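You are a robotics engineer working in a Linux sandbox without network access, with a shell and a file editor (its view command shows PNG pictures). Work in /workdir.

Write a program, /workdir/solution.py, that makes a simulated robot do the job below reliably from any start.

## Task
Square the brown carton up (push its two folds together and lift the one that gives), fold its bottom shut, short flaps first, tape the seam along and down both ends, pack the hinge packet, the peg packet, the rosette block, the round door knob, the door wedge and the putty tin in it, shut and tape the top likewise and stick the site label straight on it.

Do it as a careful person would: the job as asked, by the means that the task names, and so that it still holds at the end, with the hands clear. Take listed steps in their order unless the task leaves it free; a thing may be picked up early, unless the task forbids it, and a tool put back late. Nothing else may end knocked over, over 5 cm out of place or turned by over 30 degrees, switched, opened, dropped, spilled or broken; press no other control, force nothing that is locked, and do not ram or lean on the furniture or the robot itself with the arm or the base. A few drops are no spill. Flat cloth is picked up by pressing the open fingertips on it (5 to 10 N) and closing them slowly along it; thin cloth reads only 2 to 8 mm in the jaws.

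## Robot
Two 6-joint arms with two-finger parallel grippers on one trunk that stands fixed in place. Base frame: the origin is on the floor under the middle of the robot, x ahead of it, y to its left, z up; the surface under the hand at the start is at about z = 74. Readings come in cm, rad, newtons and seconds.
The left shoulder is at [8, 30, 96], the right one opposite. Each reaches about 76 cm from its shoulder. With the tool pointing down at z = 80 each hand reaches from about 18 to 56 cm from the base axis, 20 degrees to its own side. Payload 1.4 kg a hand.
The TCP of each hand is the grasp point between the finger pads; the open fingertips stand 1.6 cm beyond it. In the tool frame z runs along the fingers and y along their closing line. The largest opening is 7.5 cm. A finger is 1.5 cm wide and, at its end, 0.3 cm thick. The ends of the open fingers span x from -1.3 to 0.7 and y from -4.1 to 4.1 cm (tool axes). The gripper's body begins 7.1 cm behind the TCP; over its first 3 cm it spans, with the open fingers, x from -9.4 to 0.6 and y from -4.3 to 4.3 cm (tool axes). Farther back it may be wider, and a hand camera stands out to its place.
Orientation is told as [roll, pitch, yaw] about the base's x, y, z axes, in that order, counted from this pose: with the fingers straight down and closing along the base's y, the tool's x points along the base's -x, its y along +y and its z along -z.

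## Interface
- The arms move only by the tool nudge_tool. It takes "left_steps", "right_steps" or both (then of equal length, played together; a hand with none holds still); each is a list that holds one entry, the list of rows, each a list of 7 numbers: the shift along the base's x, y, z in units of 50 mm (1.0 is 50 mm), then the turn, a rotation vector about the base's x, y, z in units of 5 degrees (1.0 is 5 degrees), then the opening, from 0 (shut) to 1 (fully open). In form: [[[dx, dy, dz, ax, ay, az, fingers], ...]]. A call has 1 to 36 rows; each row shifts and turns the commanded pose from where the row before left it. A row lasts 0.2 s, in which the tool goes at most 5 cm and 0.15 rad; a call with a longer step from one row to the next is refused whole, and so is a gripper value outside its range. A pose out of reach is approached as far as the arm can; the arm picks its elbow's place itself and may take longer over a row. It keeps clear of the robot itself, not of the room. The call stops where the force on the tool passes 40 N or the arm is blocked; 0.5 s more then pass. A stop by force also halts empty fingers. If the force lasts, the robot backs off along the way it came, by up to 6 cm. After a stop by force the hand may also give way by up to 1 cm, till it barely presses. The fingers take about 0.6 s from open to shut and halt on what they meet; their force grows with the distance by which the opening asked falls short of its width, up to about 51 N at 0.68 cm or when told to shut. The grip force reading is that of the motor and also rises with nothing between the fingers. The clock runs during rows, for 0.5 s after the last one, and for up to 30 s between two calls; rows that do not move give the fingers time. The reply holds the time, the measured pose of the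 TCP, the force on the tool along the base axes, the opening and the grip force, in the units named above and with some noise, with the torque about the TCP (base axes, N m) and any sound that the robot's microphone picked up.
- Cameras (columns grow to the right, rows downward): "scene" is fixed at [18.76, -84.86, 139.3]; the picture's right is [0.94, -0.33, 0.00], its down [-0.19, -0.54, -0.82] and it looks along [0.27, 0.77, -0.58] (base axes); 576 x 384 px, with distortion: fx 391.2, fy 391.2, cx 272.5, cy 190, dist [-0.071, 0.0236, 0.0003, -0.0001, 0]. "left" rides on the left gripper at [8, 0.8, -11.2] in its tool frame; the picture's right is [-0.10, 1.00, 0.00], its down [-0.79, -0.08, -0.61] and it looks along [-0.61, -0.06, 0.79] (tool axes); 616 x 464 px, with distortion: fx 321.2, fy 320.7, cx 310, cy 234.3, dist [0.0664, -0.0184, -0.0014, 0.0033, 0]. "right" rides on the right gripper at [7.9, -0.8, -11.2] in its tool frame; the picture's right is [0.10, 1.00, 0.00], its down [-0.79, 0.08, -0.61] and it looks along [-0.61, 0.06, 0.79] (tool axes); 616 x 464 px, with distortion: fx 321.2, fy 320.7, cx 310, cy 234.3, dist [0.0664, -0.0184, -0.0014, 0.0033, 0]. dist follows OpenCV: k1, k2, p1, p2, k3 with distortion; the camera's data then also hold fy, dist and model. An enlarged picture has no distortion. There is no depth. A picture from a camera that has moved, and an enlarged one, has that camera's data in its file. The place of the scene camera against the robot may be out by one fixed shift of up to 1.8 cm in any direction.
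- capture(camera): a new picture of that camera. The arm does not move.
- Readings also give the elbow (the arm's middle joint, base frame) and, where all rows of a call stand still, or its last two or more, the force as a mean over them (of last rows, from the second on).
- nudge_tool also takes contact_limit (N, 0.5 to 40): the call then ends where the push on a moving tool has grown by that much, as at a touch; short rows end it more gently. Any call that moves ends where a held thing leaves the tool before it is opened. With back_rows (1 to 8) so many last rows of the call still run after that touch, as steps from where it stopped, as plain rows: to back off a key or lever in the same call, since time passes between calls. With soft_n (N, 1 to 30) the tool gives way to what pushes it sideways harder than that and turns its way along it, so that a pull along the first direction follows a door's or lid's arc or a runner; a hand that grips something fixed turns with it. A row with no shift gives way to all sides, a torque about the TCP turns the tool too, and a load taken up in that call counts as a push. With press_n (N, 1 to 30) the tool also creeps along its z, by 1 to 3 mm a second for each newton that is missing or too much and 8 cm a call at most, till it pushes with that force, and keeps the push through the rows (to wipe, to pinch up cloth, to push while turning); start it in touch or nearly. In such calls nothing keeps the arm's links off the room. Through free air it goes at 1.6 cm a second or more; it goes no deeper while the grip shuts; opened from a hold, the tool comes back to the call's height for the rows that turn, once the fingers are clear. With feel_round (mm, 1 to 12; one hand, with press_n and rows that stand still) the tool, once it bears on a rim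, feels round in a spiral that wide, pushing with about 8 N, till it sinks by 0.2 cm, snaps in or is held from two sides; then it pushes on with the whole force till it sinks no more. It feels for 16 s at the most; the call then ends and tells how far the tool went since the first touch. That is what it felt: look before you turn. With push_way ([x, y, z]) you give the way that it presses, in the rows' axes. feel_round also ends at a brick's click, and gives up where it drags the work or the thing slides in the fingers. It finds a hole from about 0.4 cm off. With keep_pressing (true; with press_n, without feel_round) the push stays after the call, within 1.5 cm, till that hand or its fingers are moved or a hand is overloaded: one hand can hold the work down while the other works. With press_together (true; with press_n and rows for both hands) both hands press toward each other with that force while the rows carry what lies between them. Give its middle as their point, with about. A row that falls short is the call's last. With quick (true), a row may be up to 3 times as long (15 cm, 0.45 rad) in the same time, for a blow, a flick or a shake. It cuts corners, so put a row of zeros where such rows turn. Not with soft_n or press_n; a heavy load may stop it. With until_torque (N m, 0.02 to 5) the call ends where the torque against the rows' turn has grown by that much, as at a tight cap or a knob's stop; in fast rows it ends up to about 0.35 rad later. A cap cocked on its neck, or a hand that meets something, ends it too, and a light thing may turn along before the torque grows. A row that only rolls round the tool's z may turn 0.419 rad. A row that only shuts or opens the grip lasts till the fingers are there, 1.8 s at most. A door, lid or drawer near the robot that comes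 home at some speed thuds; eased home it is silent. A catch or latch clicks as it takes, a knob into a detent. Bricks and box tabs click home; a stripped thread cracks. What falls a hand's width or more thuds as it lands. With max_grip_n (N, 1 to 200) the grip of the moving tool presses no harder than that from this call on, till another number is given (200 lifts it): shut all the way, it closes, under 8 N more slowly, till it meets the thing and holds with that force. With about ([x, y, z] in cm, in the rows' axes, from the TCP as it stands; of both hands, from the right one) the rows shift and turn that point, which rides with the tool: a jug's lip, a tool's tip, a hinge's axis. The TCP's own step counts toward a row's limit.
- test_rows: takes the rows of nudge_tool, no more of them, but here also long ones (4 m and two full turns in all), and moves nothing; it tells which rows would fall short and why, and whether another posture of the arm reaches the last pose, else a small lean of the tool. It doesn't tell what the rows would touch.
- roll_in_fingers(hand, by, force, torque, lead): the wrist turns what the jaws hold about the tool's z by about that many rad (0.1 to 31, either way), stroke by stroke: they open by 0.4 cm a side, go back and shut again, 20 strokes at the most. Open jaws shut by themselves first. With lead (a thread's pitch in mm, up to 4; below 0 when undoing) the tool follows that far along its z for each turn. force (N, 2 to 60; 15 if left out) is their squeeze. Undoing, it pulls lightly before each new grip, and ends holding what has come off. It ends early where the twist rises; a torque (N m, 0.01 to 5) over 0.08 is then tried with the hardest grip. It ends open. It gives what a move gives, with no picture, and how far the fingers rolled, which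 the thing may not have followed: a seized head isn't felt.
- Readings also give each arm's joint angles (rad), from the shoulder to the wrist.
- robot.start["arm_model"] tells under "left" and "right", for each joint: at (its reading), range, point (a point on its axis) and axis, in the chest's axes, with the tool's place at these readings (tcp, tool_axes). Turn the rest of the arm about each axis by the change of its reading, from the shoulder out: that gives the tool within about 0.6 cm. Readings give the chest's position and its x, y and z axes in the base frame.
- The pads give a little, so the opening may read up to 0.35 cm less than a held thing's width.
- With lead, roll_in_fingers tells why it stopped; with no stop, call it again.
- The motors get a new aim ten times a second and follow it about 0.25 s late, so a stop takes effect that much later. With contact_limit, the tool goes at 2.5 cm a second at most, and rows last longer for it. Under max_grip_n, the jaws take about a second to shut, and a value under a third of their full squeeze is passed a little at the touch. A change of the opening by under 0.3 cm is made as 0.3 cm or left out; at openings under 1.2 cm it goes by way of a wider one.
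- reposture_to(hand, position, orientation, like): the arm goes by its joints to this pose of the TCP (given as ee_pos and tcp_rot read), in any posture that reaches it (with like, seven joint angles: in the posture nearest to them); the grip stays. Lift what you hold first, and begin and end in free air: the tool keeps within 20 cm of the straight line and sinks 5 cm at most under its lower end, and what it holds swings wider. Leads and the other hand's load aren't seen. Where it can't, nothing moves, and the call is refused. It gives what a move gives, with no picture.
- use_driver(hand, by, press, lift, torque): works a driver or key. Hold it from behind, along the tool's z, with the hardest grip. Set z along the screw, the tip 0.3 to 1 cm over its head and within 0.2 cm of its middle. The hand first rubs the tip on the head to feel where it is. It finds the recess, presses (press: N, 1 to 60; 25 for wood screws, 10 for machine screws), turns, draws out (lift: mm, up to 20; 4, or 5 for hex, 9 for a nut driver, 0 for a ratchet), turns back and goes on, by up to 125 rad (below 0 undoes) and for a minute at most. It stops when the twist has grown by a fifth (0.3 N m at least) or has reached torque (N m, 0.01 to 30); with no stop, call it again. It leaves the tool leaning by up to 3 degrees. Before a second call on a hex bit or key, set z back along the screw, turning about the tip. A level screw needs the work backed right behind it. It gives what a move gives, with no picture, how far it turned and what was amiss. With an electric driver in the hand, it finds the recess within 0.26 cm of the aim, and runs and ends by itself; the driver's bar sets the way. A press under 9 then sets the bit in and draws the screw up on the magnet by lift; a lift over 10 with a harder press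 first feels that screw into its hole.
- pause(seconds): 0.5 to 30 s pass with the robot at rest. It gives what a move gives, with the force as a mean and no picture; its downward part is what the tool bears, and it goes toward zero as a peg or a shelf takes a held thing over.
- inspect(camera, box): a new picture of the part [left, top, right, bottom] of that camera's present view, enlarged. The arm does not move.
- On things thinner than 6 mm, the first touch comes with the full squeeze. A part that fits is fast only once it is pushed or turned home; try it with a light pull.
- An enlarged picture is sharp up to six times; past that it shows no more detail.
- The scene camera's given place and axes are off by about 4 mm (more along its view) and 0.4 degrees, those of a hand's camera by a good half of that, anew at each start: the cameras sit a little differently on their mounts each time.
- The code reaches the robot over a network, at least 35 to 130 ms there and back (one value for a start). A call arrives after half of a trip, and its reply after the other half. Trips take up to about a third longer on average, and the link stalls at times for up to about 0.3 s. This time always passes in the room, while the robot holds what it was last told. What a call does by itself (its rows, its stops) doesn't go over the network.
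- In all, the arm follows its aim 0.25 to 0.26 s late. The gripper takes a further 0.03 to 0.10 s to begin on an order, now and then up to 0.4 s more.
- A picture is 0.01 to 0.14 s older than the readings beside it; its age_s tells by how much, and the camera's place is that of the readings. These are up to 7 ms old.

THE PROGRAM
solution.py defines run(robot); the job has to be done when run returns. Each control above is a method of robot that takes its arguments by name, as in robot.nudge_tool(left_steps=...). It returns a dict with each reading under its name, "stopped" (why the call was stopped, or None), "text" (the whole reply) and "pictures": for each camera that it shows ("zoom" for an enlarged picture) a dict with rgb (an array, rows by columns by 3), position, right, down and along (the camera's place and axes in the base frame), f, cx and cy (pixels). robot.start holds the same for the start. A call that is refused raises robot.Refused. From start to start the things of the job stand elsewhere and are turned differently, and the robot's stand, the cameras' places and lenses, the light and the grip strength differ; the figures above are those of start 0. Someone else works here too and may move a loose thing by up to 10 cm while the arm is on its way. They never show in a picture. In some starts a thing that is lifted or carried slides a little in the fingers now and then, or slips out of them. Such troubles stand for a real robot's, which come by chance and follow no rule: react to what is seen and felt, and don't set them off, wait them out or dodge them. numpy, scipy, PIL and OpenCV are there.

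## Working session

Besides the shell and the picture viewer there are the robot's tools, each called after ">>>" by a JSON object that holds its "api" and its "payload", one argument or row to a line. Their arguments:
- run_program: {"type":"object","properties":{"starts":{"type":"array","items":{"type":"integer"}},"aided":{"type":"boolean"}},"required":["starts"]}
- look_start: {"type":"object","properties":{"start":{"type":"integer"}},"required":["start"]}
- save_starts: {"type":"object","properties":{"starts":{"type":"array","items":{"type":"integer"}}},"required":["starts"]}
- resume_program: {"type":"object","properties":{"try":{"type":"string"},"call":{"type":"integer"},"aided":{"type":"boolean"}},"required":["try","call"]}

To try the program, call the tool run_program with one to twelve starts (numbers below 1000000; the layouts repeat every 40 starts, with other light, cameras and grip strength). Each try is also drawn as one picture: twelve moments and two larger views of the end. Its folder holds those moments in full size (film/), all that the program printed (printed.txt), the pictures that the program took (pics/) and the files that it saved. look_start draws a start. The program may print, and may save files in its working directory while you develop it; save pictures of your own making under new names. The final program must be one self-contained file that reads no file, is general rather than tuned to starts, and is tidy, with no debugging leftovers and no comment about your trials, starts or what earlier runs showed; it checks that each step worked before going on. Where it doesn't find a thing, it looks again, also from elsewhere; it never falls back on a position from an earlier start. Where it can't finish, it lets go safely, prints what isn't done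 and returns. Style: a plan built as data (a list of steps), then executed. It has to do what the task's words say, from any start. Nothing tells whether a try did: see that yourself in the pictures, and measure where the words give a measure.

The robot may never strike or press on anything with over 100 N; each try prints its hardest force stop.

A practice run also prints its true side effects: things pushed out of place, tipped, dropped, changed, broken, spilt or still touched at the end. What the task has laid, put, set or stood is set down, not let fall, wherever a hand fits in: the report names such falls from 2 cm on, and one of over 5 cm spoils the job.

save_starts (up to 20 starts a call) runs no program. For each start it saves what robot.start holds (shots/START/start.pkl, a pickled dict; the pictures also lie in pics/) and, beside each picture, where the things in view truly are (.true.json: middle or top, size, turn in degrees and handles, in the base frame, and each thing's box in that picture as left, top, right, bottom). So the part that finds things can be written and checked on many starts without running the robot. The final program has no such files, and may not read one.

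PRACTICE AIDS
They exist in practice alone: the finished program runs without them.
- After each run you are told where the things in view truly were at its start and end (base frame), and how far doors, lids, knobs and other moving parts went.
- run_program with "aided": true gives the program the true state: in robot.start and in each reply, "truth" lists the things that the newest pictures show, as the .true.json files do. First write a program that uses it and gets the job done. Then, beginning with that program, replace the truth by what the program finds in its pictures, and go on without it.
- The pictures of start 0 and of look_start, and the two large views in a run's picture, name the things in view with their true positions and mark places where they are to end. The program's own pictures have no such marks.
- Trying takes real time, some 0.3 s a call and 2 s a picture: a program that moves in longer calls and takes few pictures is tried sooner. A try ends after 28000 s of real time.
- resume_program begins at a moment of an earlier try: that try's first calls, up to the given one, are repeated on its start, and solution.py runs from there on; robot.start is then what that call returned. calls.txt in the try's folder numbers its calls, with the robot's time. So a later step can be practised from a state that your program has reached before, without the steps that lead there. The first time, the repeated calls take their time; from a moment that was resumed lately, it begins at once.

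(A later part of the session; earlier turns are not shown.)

```bash
cd /workdir; ls src dev; wc -l src/*.py; cat dev/x2.py; cat dev/b.sh
```

```text
dev:
aid.py
b.sh
ba.py
bb.py
bc.py
c.sh
c1.py
cal_test.py
col.py
dry.py
dv.py
e1.py
e10.py
e11.py
e12.py
e13.py
e14.py
e2.py
e3.py
e4.py
e5.py
e6.py
e7.py
e8.py
e9.py
ed.py
geo.py
l.sh
last.sh
lay.py
lays.py
lib.py
mk.sh
off.py
p.sh
r.py
s1.py
s2.py
s3.py
s3_old.py
sq.py
sq2.py
t1.py
tn.py
truth.py
v.sh
x1.py
x2.py
x3.py
x4.py
x5.py

src:
a_base.py
b_calib.py
c_room.py
d_fit.py
d_see.py
e_carton.py
f_turn.py
g_tape.py
  335 src/a_base.py
  207 src/b_calib.py
  255 src/c_room.py
  139 src/d_fit.py
  181 src/d_see.py
  281 src/e_carton.py
   63 src/f_turn.py
  181 src/g_tape.py
 1642 total
STRIP = [(take_gun, REVERSED), (lay_tape,), (cut_tape,), (lay_gun_by,)]
SEAM = [(fold_long_flaps,), *STRIP, (turn_round,), (hold_down,), *STRIP]
def run(robot): dev_play(robot, [(calibrate,), (take_stock,), (park_gun,), (bring_carton,), (square_up,), (stand_up,), (true_up,), (fold_short_flaps, 153, 3), *SEAM, (lay_over,), (stand_up,), (fold_short_flaps, 155, 30), *SEAM, (return_gun,)])
#!/bin/bash
cd /workdir; cat src/*.py dev/aid.py dev/truth.py "$@" > solution.py; python3 -m py_compile solution.py
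```

```bash
cd /workdir; cat src/a_base.py
```

```text
"""Makes up a flat carton, packs it, tapes it shut and labels it, with two arms.

Lengths are in cm, angles in degrees (joint angles in rad), forces in N; all in the base frame.
"""
import re

import cv2
import numpy as np
from scipy.sparse import coo_matrix
from scipy.sparse.csgraph import connected_components
from scipy.spatial.distance import cdist
from scipy.spatial.transform import Rotation

TABLE = 74.0
HANDS = ('left', 'right')
SIDE = {'left': 1.0, 'right': -1.0}
X, Y, Z = np.eye(3)
NONE = np.zeros(3)
DOWN = np.diag([-1.0, 1.0, -1.0])


class Trouble(Exception):
    """A step did not give what it should."""


def require(condition, message):
    if not condition:
        raise Trouble(message)


# ---------------------------------------------------------------- geometry

def vec(*values):
    return np.array(values, float)


def norm(v):
    return np.linalg.norm(v, axis=-1)


def unit(v):
    return np.asarray(v, float) / norm(v)


def sin(degrees):
    return np.sin(np.radians(degrees))


def cos(degrees):
    return np.cos(np.radians(degrees))


def wrap(degrees, period=360):
    return (degrees + period / 2) % period - period / 2


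def heading(v):
    return np.degrees(np.arctan2(v[1], v[0]))


def level(p, z):
    return vec(p[0], p[1], z)


def spin(v):
    """Rotation matrix of a rotation vector."""
    return cv2.Rodrigues(np.asarray(v, float))[0]


def rotvec(R):
    return Rotation.from_matrix(R).as_rotvec()


def turn(axis, degrees):
    return spin(unit(axis) * np.radians(degrees))


def rpy(roll=0.0, pitch=0.0, yaw=0.0):
    """Tool axes, counted from fingers down; a negative pitch points them ahead."""
    return turn(Z, yaw) @ turn(Y, pitch) @ turn(X, roll) @ DOWN


def frame(z, y):
    x = unit(np.cross(y, z))
    return np.column_stack([x, np.cross(unit(z), x), unit(z)])


def tip(p, R):
    """The TCP for fingertips at p."""
    return p - 1.6 * R[:, 2]


# ---------------------------------------------------------------- the arms

LIMITS = np.array([[-2.58, 3.01], [-1.53, 2.05], [0.04, 3.05], [-1.53, 1.53], [0.04, 3.10], [-2.05, 2.05]])
STIFFNESS = vec(80, 80, 80, 11, 10, 10)
SLACK = vec(0.007, 0.020, 0.017, 0.017, 0.013, 0.013)
WRIST = vec(4.4, 0, 16.63)


def chain(hand, q):
    """Tool position and axes, and each joint's point and axis, at the joint angles q."""
    s = SIDE[hand]
    axes = [-s * Z, Y, Y, Y, s * X, s * Z]
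    links = [vec(6, 30 * s, 96), 2 * X, 26.4 * Z, vec(24.5, 0, 6.0), -7.4 * Z, NONE]
    p, R, points, ways = NONE, np.eye(3), [], []
    for link, axis, angle in zip(links, axes, q - vec(0, 0, 1, 1, 1, 0) * np.pi / 2):
        p = p + R @ link
        points.append(p)
        ways.append(R @ axis)
        R = R @ spin(axis * angle)
    R = R @ DOWN
    return p + R @ WRIST, R, np.array(points), np.array(ways)


def joints(hand, p, R):
    """Joint angles for a tool pose, and their least distance from a limit (below 0: out of reach)."""
    s = SIDE[hand]
    w = p - R @ WRIST - vec(6, 30 * s, 96)
    azimuth = np.arctan2(w[1], w[0])
    L = spin(-azimuth * Z) @ R
    side = np.arcsin(np.clip(L[1, 2], -1, 1))
    pitch = (np.arctan2(-L[2, 2], L[0, 2]) + 2.0) % (2 * np.pi) - 2.0
    M = (spin((pitch - np.pi / 2) * Y) @ spin(side * X)).T @ L @ DOWN
    r, h = np.hypot(w[0], w[1]) - 2 - 7.4 * np.cos(pitch), w[2] + 7.4 * np.sin(pitch)
    d, upper, lower = np.hypot(r, h), 26.4, np.hypot(24.5, 6.0)
    bend = np.arccos(np.clip((d * d - upper ** 2 - lower ** 2) / (2 * upper * lower), -1, 1))
    shoulder = np.arctan2(r, h) - np.arctan2(lower * np.sin(bend), upper + lower * np.cos(bend))
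    elbow = bend + np.arctan2(6.0, 24.5)
    q = vec(-s * azimuth, shoulder, elbow, pitch - shoulder - elbow + np.pi / 2, np.pi / 2 + s * side,
            s * np.arctan2(M[1, 0], M[0, 0]))
    return q, min(np.min(q - LIMITS[:, 0]), np.min(LIMITS[:, 1] - q), (upper + lower - d) / 5)


def read_pose(reading, hand):
    return np.array(reading[hand + '_ee_pos']), rpy(*np.degrees(reading[hand + '_tcp_rot']))


class Arm:
    """One arm: where it is meant to be, and the command that brings its soft joints there."""

    def __init__(self, hand, reading):
        self.hand = hand
        self.offset, self.mount, self.table = np.zeros(6), np.zeros(6), None
        self.point = 1.2 * Z
        self.load = (0.0, NONE)
        self.held = np.zeros((0, 4))
        self.astray = False
        self.grip = min(1.0, reading[hand + '_opening'] / 7.5)
        self.read(reading)
        self.restart()

    def read(self, reading):
        self.read_at = read_pose(reading, self.hand)
        self.opening = reading[self.hand + '_opening']

    def restart(self):
        """After a stop the robot's command is its present pose."""
        self.sent, self.aim = self.read_at, self.pose()
        self.way, self.bias, self.push = np.zeros(6), np.zeros(6), NONE

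    def angles(self):
        return joints(self.hand, *self.read_at)[0] + self.offset

    def pose(self):
        return chain(self.hand, self.angles())[:2]

    def tips(self):
        p, R = self.pose()
        return p + 1.6 * R[:, 2]

    def levers(self, q, point):
        p, R, points, axes = chain(self.hand, q)
        return np.cross(axes, p + R @ point - points) / 100

    def felt(self):
        """The hand's push on its work, from how far the joints trail their command."""
        q = self.angles()
        lag = joints(self.hand, *self.sent)[0] + self.offset - q - SLACK * self.way
        torque = STIFFNESS * lag - self.levers(q, self.load[1])[:, 2] * self.load[0]
        weight = 1 / (STIFFNESS * SLACK + 0.2)
        return np.linalg.lstsq(self.levers(q, self.point) * weight[:, None], torque * weight, rcond=None)[0]

    def command(self, q, push):
        """The pose to ask for; where a joint meets its limit, the others keep the work point in place."""
        torque = self.levers(q, self.point) @ push + self.levers(q, self.load[1])[:, 2] * self.load[0]
        wish = q - self.offset + SLACK * self.way + self.bias + torque / STIFFNESS
        held = np.clip(wish, LIMITS[:, 0], LIMITS[:, 1])
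        if np.any(held != wish):
            levers = self.levers(q, self.point).T
            held[:3] += np.linalg.lstsq(levers[:, :3], levers @ (wish - held), rcond=0.08)[0]
        return chain(self.hand, held)[:2]


def swing(hand, start, end, lift=0.0):
    """Waypoints from one pose to another, evenly through the joints."""
    q0, q1 = joints(hand, *start)[0], joints(hand, *end)[0]
    count = int(np.abs(q1 - q0).max() / 0.12) + 1
    way = []
    for share in np.arange(1, count + 1) / count:
        p, R = chain(hand, q0 + (q1 - q0) * share)[:2]
        way.append((p + Z * lift * np.sin(np.pi * share), R))
    return way


def finely(poses, stages):
    """The stages, with as many between them as keep every row within the robot's longest step."""
    fine = []
    for stage in stages:
        steps = [(p - p0, rotvec(R @ R0.T)) for (p0, R0, *_), (p, R, _) in zip(poses, stage)]
        count = max(int(max(norm(shift) / 4.9, norm(angle) / 0.147)) + 1 for shift, angle in steps)
        fine += [[(p - shift * rest, spin(-angle * rest) @ R, opening) for (p, R, opening), (shift, angle) in zip(stage, steps)]
                 for rest in np.arange(count)[::-1] / count]
        poses = stage
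    return fine


def rows_of(start, goals):
    return [np.r_[(p - p0) / 5, np.degrees(rotvec(R @ R0.T)) / 5, opening].tolist()
            for (p0, R0, *_), (p, R, opening) in zip([start, *goals], goals)]


class Bot:
    """The robot, with its readings and pictures put right by what the survey has found."""

    def __init__(self, robot):
        self.robot = robot
        self.arm = {h: Arm(h, robot.start) for h in HANDS}
        self.left, self.right = self.arm['left'], self.arm['right']
        self.heard = ''
        self.known = {}
        self.things = {}

    def take(self, reply):
        for arm in self.arm.values():
            arm.read(reply)
        self.heard += ' '.join(line for line in reply['text'].split('\n') if 'heard' in line)
        return reply

    def wait(self, seconds):
        self.take(self.robot.pause(seconds=seconds))

    def send(self, goals, **options):
        """Plays (position, axes, opening) goals for each hand; False if a touch or a block has cut them short."""
        arms, todo, mishaps = [self.arm[h] for h in goals], list(zip(*goals.values())), 0
        while todo:
            todo = finely([arm.sent for arm in arms], todo)
            size = int(np.ceil(len(todo) / np.ceil(len(todo) / 36)))
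            rows = {arm.hand + '_steps': [rows_of(arm.sent, part)] for arm, part in zip(arms, zip(*todo[:size]))}
            reply = self.take(self.robot.nudge_tool(**rows, **options))
            short = 'out of reach' in reply['text']
            cut = re.search(r'row (\d+)', reply['stopped'] or reply['text']) if reply['stopped'] or short else None
            size = min(size, int(cut[1])) if cut else size
            for arm, (p, R, opening) in zip(arms, todo[size - 1]):
                arm.sent, arm.grip = arm.read_at if reply['stopped'] else (p, R), opening
                if short and f'{arm.hand} hand out of reach' in reply['text']:
                    arm.sent, arm.astray = arm.command(arm.angles(), arm.push), True
            mishaps += bool(cut)
            if mishaps > 8 or reply['stopped'] and 'left the tool' not in reply['stopped']:
                for arm in arms:
                    arm.restart()
                return False
            todo = todo[size - bool(reply['stopped']):]
        return True

    def move(self, left=None, right=None, step=3.0, turn_step=0.11, rest=0, settle=0, **options):
        """Straight legs through waypoints (position, axes, opening, push); None keeps a value."""
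        ways = {h: way for h, way in zip(HANDS, (left, right)) if way is not None}
        goals = {h: [] for h in ways}
        now = {h: (*self.arm[h].aim, self.arm[h].grip, self.arm[h].push) for h in ways}
        q = {h: joints(h, *self.arm[h].aim)[0] for h in ways}
        for k in range(max(len(way) for way in ways.values())):
            given = {h: (*(way[k] if k < len(way) else ()), *[None] * 4) for h, way in ways.items()}
            to = {h: [old if new is None else new for old, new in zip(now[h], given[h])] for h in ways}
            legs = {h: (to[h][0] - now[h][0], rotvec(to[h][1] @ now[h][1].T), to[h][3] - now[h][3]) for h in ways}
            count = max(int(max(norm(shift) / step, norm(angle) / turn_step, norm(push) / 2.5) - 1e-6) + 1
                        for shift, angle, push in legs.values())
            for h, (shift, angle, push) in legs.items():
                arm = self.arm[h]
                for share in np.arange(1, count + 1) / count:
                    ahead = self.solve(h, now[h][0] + shift * share, spin(angle * share) @ now[h][1], to[h][2])
                    arm.way = np.clip(arm.way + (ahead - q[h]) / 0.002, -1, 1)
                    q[h] = ahead
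                    goals[h].append((*arm.command(ahead, now[h][3] + push * share), to[h][2]))
            now = to
        for h in ways:
            goals[h] += goals[h][-1:] * rest
            self.arm[h].aim, self.arm[h].push = tuple(now[h][:2]), now[h][3]
        done = self.send(goals, **options)
        require(done or 'contact_limit' in options, 'a move was stopped')
        for _ in range(settle if done else 0):
            self.settle(ways)
        return done

    def regain(self):
        """In free air: gives a hand whose command is no longer known exactly a new one."""
        for arm in self.arm.values():
            if arm.astray and not norm(arm.push):
                p, R = arm.sent
                try:
                    self.take(self.robot.reposture_to(hand=arm.hand, position=p.tolist(),
                                                      orientation=Rotation.from_matrix(R @ DOWN).as_euler('xyz').tolist()))
                    arm.astray = False
                except self.robot.Refused:
                    pass

    def solve(self, hand, p, R, opening):
        q, margin = joints(hand, p, R)
        require(margin > -0.12, f'the {hand} hand cannot reach {np.round(p)}')
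        return q

    def settle(self, hands):
        """Takes out what friction has left between the aim and the readings."""
        goals = {}
        for h in hands:
            arm = self.arm[h]
            p, R = arm.pose()
            if norm(p - arm.aim[0]) > 0.12 or norm(rotvec(R @ arm.aim[1].T)) > 0.02:
                q = joints(h, *arm.aim)[0]
                gap = np.clip(q - arm.angles(), -0.05, 0.05)
                off = np.abs(gap) > 0.0015
                arm.bias = arm.bias + off * gap * np.where(gap * arm.way > 0, 0.9, 0.4)
                arm.way = np.where(off, np.sign(gap), arm.way)
                goals[h] = [(*arm.command(q, arm.push), arm.grip)] * 2
        if goals:
            require(self.send(goals), 'a move was stopped')

    def go(self, hand, *way, **options):
        return self.move(**{hand: way}, **options)

    def both(self, way_of, **options):
        return self.move(*(way_of(h) for h in HANDS), **options)

    def look(self, hand):
        return View(hand, self.robot.capture(camera=hand)['pictures'][hand], self.arm)
```

```bash
cd /workdir; cat src/c_room.py
```

```text
# ---------------------------------------------------------------- the things and the room between them

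LONG, SHORT, WALL, FLAP, CARD = 12.0, 8.5, 5.05, 8.4, 0.35
ITEMS = {'hinge packet': (8.0, 4.8, 2.8), 'peg packet': (7.5, 4.5, 3.4), 'rosette block': (5.6, 5.6, 2.4),
         'round door knob': (4.8, 4.8, 3.9), 'door wedge': (8.4, 3.6, 3.0), 'putty tin': (5.4, 5.4, 3.4)}
TURNS = {'hinge packet': 180, 'peg packet': 180, 'rosette block': 90, 'round door knob': 0, 'door wedge': 360, 'putty tin': 0}
SIZES = {**ITEMS, 'gun': (30.7, 12.5, 5.8), 'feeder': (15.2, 12.0, 7.5)}


def prism(corners, foot, top, paint):
    """The faces and edges of an upright prism; `top` may give each corner a height of its own."""
    low, high = (np.column_stack([corners, np.broadcast_to(z, len(corners))]) for z in (foot, top))
    n, after = len(corners), np.roll(np.arange(len(corners)), -1)
    faces = [*np.stack([low, low[after], high[after], high], 1)] + [high[[i, i + 1, n - 2 - i, n - 1 - i]] for i in range(n // 2 - 1)]
    edges = [np.stack(ends, 1) for ends in [(low, low[after]), (high, high[after])] + [(low, high)] * (n == 4)]
    return np.array(faces), np.vstack(edges), [paint] * len(faces)


def slab(x0, x1, width, foot, top, paint, y=0.0):
    return prism([(x, y + s * width / 2) for x, s in ((x0, -1), (x0, 1), (x1, 1), (x1, -1))], foot, top, paint)


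def drum(radius, foot, top, paint, x=0.0, y=0.0):
    return prism([(x + radius * cos(a), y + radius * sin(a)) for a in range(0, 360, 30)], foot, top, paint)


SHAPES = {
    'hinge packet': [slab(-4, 4, 4.8, 0, 2.8, 'blue')],
    'peg packet': [slab(-3.75, 3.75, 4.5, 0, 3.4, 'green')],
    'rosette block': [slab(-2.8, 2.8, 5.6, 0, 2.0, 'mahogany')],
    'round door knob': [drum(2.2, 0, 0.4, 'black'), drum(2.42, 2.4, 3.2, 'black')],
    'door wedge': [slab(-4.2, 4.2, 3.6, 0, [3.4, 3.4, 0.3, 0.3], 'pine')],
    'putty tin': [drum(2.74, 0, 3.4, 'red')],
    'gun': [slab(-15.35, -3, 3.0, 1.7, 4.1, 'blue', -1.7), drum(5.5, 0.5, 5.3, 'orange', 3.4, 0.8),
            drum(3.7, 5.3, 5.4, 'blue', 3.4, 0.8), drum(1.2, 0.4, 5.4, None, 14.15, -5.05)],
    'feeder': [slab(-4.4, 7.6, 11.8, 0, 7.3, None), slab(-6.7, 4.7, 7.6, 7.5, 7.51, 'white')],
}


class Thing:
    """An upright block of the given size, by default standing on the table."""

    def __init__(self, size, place, yaw=0.0, foot=TABLE, name=None):
        self.size, self.yaw, self.name = np.array(size, float), yaw, name
        self.centre = level(place, foot + size[2] / 2)

    @property
    def axes(self):
        return turn(Z, self.yaw)

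    @property
    def foot(self):
        return self.centre[2] - self.size[2] / 2

    def block(self):
        return self

    def distance(self, points):
        beyond = np.abs((points - self.centre) @ self.axes) - self.size / 2
        return norm(np.maximum(beyond, 0)) + np.minimum(beyond.max(-1), 0)

    def varied(self, change):
        return Thing(self.size, self.centre + vec(*change[:2], 0), wrap(self.yaw + change[2]), self.foot, self.name)

    def shape(self):
        faces, edges, paints = (np.concatenate(part) for part in zip(*SHAPES[self.name]))
        origin = level(self.centre, self.foot)
        return origin + faces @ self.axes.T, origin + edges @ self.axes.T, paints


class Carton:
    """The carton as twelve panels. Its own x runs along the short walls, y along the long ones, z to the upper end.

    A pitch of -90 lays that end toward the robot; a skew of -90 folds the walls flat.
    Flap angles (0 open, 90 shut) are those of the left, right, near and far flap.
    """

    def __init__(self, place, yaw, pitch=0.0, skew=0.0, upper=(0, 0, 0, 0), lower=(0, 0, 0, 0)):
        self.place, self.yaw, self.pitch, self.skew = level(place, TABLE), yaw, pitch, skew
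        self.upper, self.lower = np.array(upper, float), np.array(lower, float)

    def but(self, **changes):
        return Carton(**{**vars(self), **changes})

    @property
    def axes(self):
        return turn(Z, self.yaw) @ turn(Y, self.pitch)

    @property
    def centre(self):
        return self.place + Z * (CARD / 2 - (self.own_panels() @ self.axes[2]).min())

    def own_panels(self):
        short = vec(cos(self.skew), sin(self.skew), 0)
        walls = [(s * LONG * Y, short, SHORT, s * np.cross(short, Z), WALL - 0.2) for s in (1, -1)]
        walls += [(s * SHORT * short, Y, LONG, -s * X, WALL + 0.15) for s in (-1, 1)]
        walls = [(mid - inward * CARD / 2, along, half, inward, hinge) for mid, along, half, inward, hinge in walls]
        panels = [[mid + along * half * i + Z * hinge * j for i, j in ((-1, -1), (1, -1), (1, 1), (-1, 1))]
                  for mid, along, half, _, hinge in walls]
        for end, angles in ((Z, self.upper), (-Z, self.lower)):
            for (mid, along, half, inward, hinge), angle in zip(walls, angles):
                flap = FLAP * (end * cos(angle) + inward * sin(angle))
                panels.append([mid + end * hinge + along * (half - 0.3) * i + flap * j
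                               for i, j in ((-1, 0), (1, 0), (1, 1), (-1, 1))])
        return np.array(panels)

    def panels(self):
        return self.centre + self.own_panels() @ self.axes.T

    def varied(self, change):
        return self.but(place=self.place + vec(*change[:2], 0), yaw=self.yaw + change[2],
                        skew=max(-88.0, self.skew + change[3]), upper=np.minimum(self.upper + change[4:8], [170, 170, 91, 91]))

    def shape(self):
        panels = self.panels()
        normals = np.cross(panels[:, 1] - panels[:, 0], panels[:, 3] - panels[:, 0])[:, None]
        faces = np.vstack([panels + side * normals / norm(normals)[..., None] for side in (CARD / 2, -CARD / 2)])
        return faces, np.stack([faces, np.roll(faces, -1, 1)], 2).reshape(-1, 2, 3), np.array(['card'] * 24)

    def block(self):
        corners = (self.panels().reshape(-1, 3) - self.place) @ turn(Z, self.yaw)
        low, high = corners.min(0) - CARD / 2, corners.max(0) + CARD / 2
        return Thing(high - low, self.place + turn(Z, self.yaw) @ (low + high) / 2, self.yaw)


PLATFORM = Thing((29, 91, 10.2), (2.5, 0), foot=76)
FINGER = np.array([(0.4, -1.3), (-0.4, -1.3), (0.3, 0), (-1.5, 0), (0.1, 1.3), (-2.6, 1.3), (-0.2, 2.6), (-3.9, 2.6),
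                   (-0.4, 4.2), (-3, 4.2), (-5.7, 4.2), (-8.3, 5.2)])
PALM = np.array([(x, y, -7, 1.8) for x in (-1, -4.4, -7.8) for y in (-2.7, 0, 2.7)]
                + [(-4.4, 0, z, 3.1) for z in (-10.5, -13.5, -16.6)]
                + [(8, 0, -11.2, 1.8), (5, 0, -11, 0.8), (2, 0, -11, 0.8)])


def line(a, b, count):
    return np.linspace(a, b, count)


def balls(points, radius):
    return np.column_stack([points, np.broadcast_to(radius, len(points))])


def moved(spheres, p, R):
    return balls(p + spheres[:, :3] @ R.T, spheres[:, 3])


def body(hand, q, opening):
    """Spheres (centre and radius) that fill an arm with its hand."""
    p, R, points, axes = chain(hand, q)
    radius = 0.3 + 0.15 * (FINGER[:, 1] + 1.3)
    fingers = [np.column_stack([FINGER[:, 0], s * (opening / 2 + radius - 0.15), -FINGER[:, 1], radius]) for s in (1, -1)]
    motor = SIDE[hand] * axes[4] * 7.2
    return np.vstack([moved(np.vstack([*fingers, PALM]), p, R), balls(line(points[4], points[4] + motor, 3), 3.1),
                      balls(line(points[3], points[3] + motor, 2), 3.3), balls(line(points[3], points[2], 7), 4.3),
                      balls(line(points[2], points[1], 6), 5.0)])


def gap(a, b):
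    return (cdist(a[:, :3], b[:, :3]) - a[:, 3:] - b[:, 3]).min()


def room(spheres, blocks):
    return min((block.distance(spheres[:, :3]) - spheres[:, 3]).min() for block in blocks)


def blocks_of(bot, *but):
    return [thing.block() for name, thing in bot.things.items() if name not in but]


def clearance(bot, hand, pose, opening, blocks):
    """How far the arm and what it holds keep from the blocks, the table and the platform; below 0 out of reach."""
    q, margin = joints(hand, *pose)
    if margin < 0:
        return 30 * margin - 5
    spheres = body(hand, q, opening)
    plain = room(spheres[:-3], [PLATFORM])
    spheres = np.vstack([spheres, moved(bot.arm[hand].held, *pose)])
    return min(plain, room(spheres, blocks or [PLATFORM]), (spheres[:, 2] - spheres[:, 3]).min() - TABLE + 1.5)


def ways_between(hand, start, end):
    """Ways from pose to pose: through the joints, then over rising heights, then by postures off to the side."""
    for height in (0, 86, 92, 98, 104, 110):
        rise, fall = ([(q, R) for q in line(p, level(p, max(p[2], height)), int(max(height - p[2], 0) / 3) + 1)]
                      for p, R in (start, end))
        rise, fall = ([part[0]] + [pose for pose in part[1:] if joints(hand, *pose)[1] > 0] for part in (rise, fall))
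        yield rise[1:] + swing(hand, rise[-1], fall[-1]) + fall[-2::-1]
    chance, ends = np.random.default_rng(0), np.array([joints(hand, *pose)[0] for pose in (start, end)])
    for spread in line(0.15, 0.5, 120):
        q = chance.dirichlet((1, 1)) @ ends + spread * chance.normal(size=6)
        by = chain(hand, np.clip(q, LIMITS[:, 0] + 0.1, LIMITS[:, 1] - 0.1))[:2]
        yield swing(hand, start, by) + swing(hand, by, end)


def route(bot, hand, end, opening):
    """The first way to a pose that keeps clear of all things; at its ends it may be as near as they are."""
    start, blocks = bot.arm[hand].aim, blocks_of(bot)
    width = 7.5 * max(opening, bot.arm[hand].grip)
    ends = [(pose[0], clearance(bot, hand, pose, width, blocks)) for pose in (start, end)]
    best = (-np.inf, None)
    for way in ways_between(hand, start, end):
        spare = np.inf
        for pose in way:
            asked = min(2.5, *(free - 0.3 + 0.25 * norm(pose[0] - p) for p, free in ends))
            spare = min(spare, clearance(bot, hand, pose, width, blocks) - asked)
            if spare < best[0]:
                break
        if spare > best[0] + 0.2 or spare >= 0:
            best = spare, way
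        if spare >= 0:
            break
    require(best[0] > -2, f'no free way for the {hand} hand')
    return [(*pose, opening) for pose in best[1]]


def travel(bot, **goals):
    """Takes hands through free air to (position, axes, opening); one after the other where they would meet."""
    ways = {h: route(bot, h, goal[:2], goal[2]) for h, goal in goals.items()}

    def least_gap(stages):
        at = {h: bot.arm[h].aim for h in HANDS}
        gaps = []
        for stage in stages:
            for k in range(max(map(len, stage.values()))):
                at.update({h: way[min(k, len(way) - 1)][:2] for h, way in stage.items()})
                gaps.append(gap(*(body(h, joints(h, *at[h])[0], 7.5) for h in HANDS)))
        return min(min(gaps), 3.0)

    singly = [{h: way} for h, way in ways.items()]
    for stage in max(([ways], singly, singly[::-1]), key=least_gap):
        bot.move(**stage, step=4.5, turn_step=0.14)
    bot.regain()


def eyeing(target, bearing, slope, distance):
    """The tool pose whose camera sees a point beside the fingers, looking along a bearing and down a slope."""
    out = -turn(Z, bearing) @ X
    R = end_on(out, 90 - slope - 20)
    return target + distance * (out * cos(slope) + Z * sin(slope)) - R @ vec(8, 0, -11.2), R


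def end_on(out, lean):
    """Tool axes for a hand that leans toward `out` and closes across it, with its camera on that side."""
    return frame(-Z * cos(lean) - out * sin(lean), np.cross(out, Z))


def against(edge, way, R, depth):
    """The TCP at which shut fingers, pushing along `way` with their tips `depth` below a level edge, touch it."""
    h = np.linspace(-1.6, 4.6, 63)
    back = np.interp(h, [-1.6, 0, 2.5, 3.8, 4.6], [-0.6, -2, -4.5, -6.5, -9.4])
    rims = np.vstack([np.column_stack([x, s * (0.79 + 0.305 * h), -h]) for x in (back, 0.59 - 0.07 * h) for s in (1, -1)])
    rims = rims @ R.T
    height, along = rims[:, 2].min() + depth, np.cross(Z, way)
    return edge - Z * height - way * (rims[rims[:, 2] <= height] @ way).max() - along * (1.2 * R[:, 2] @ along)
```

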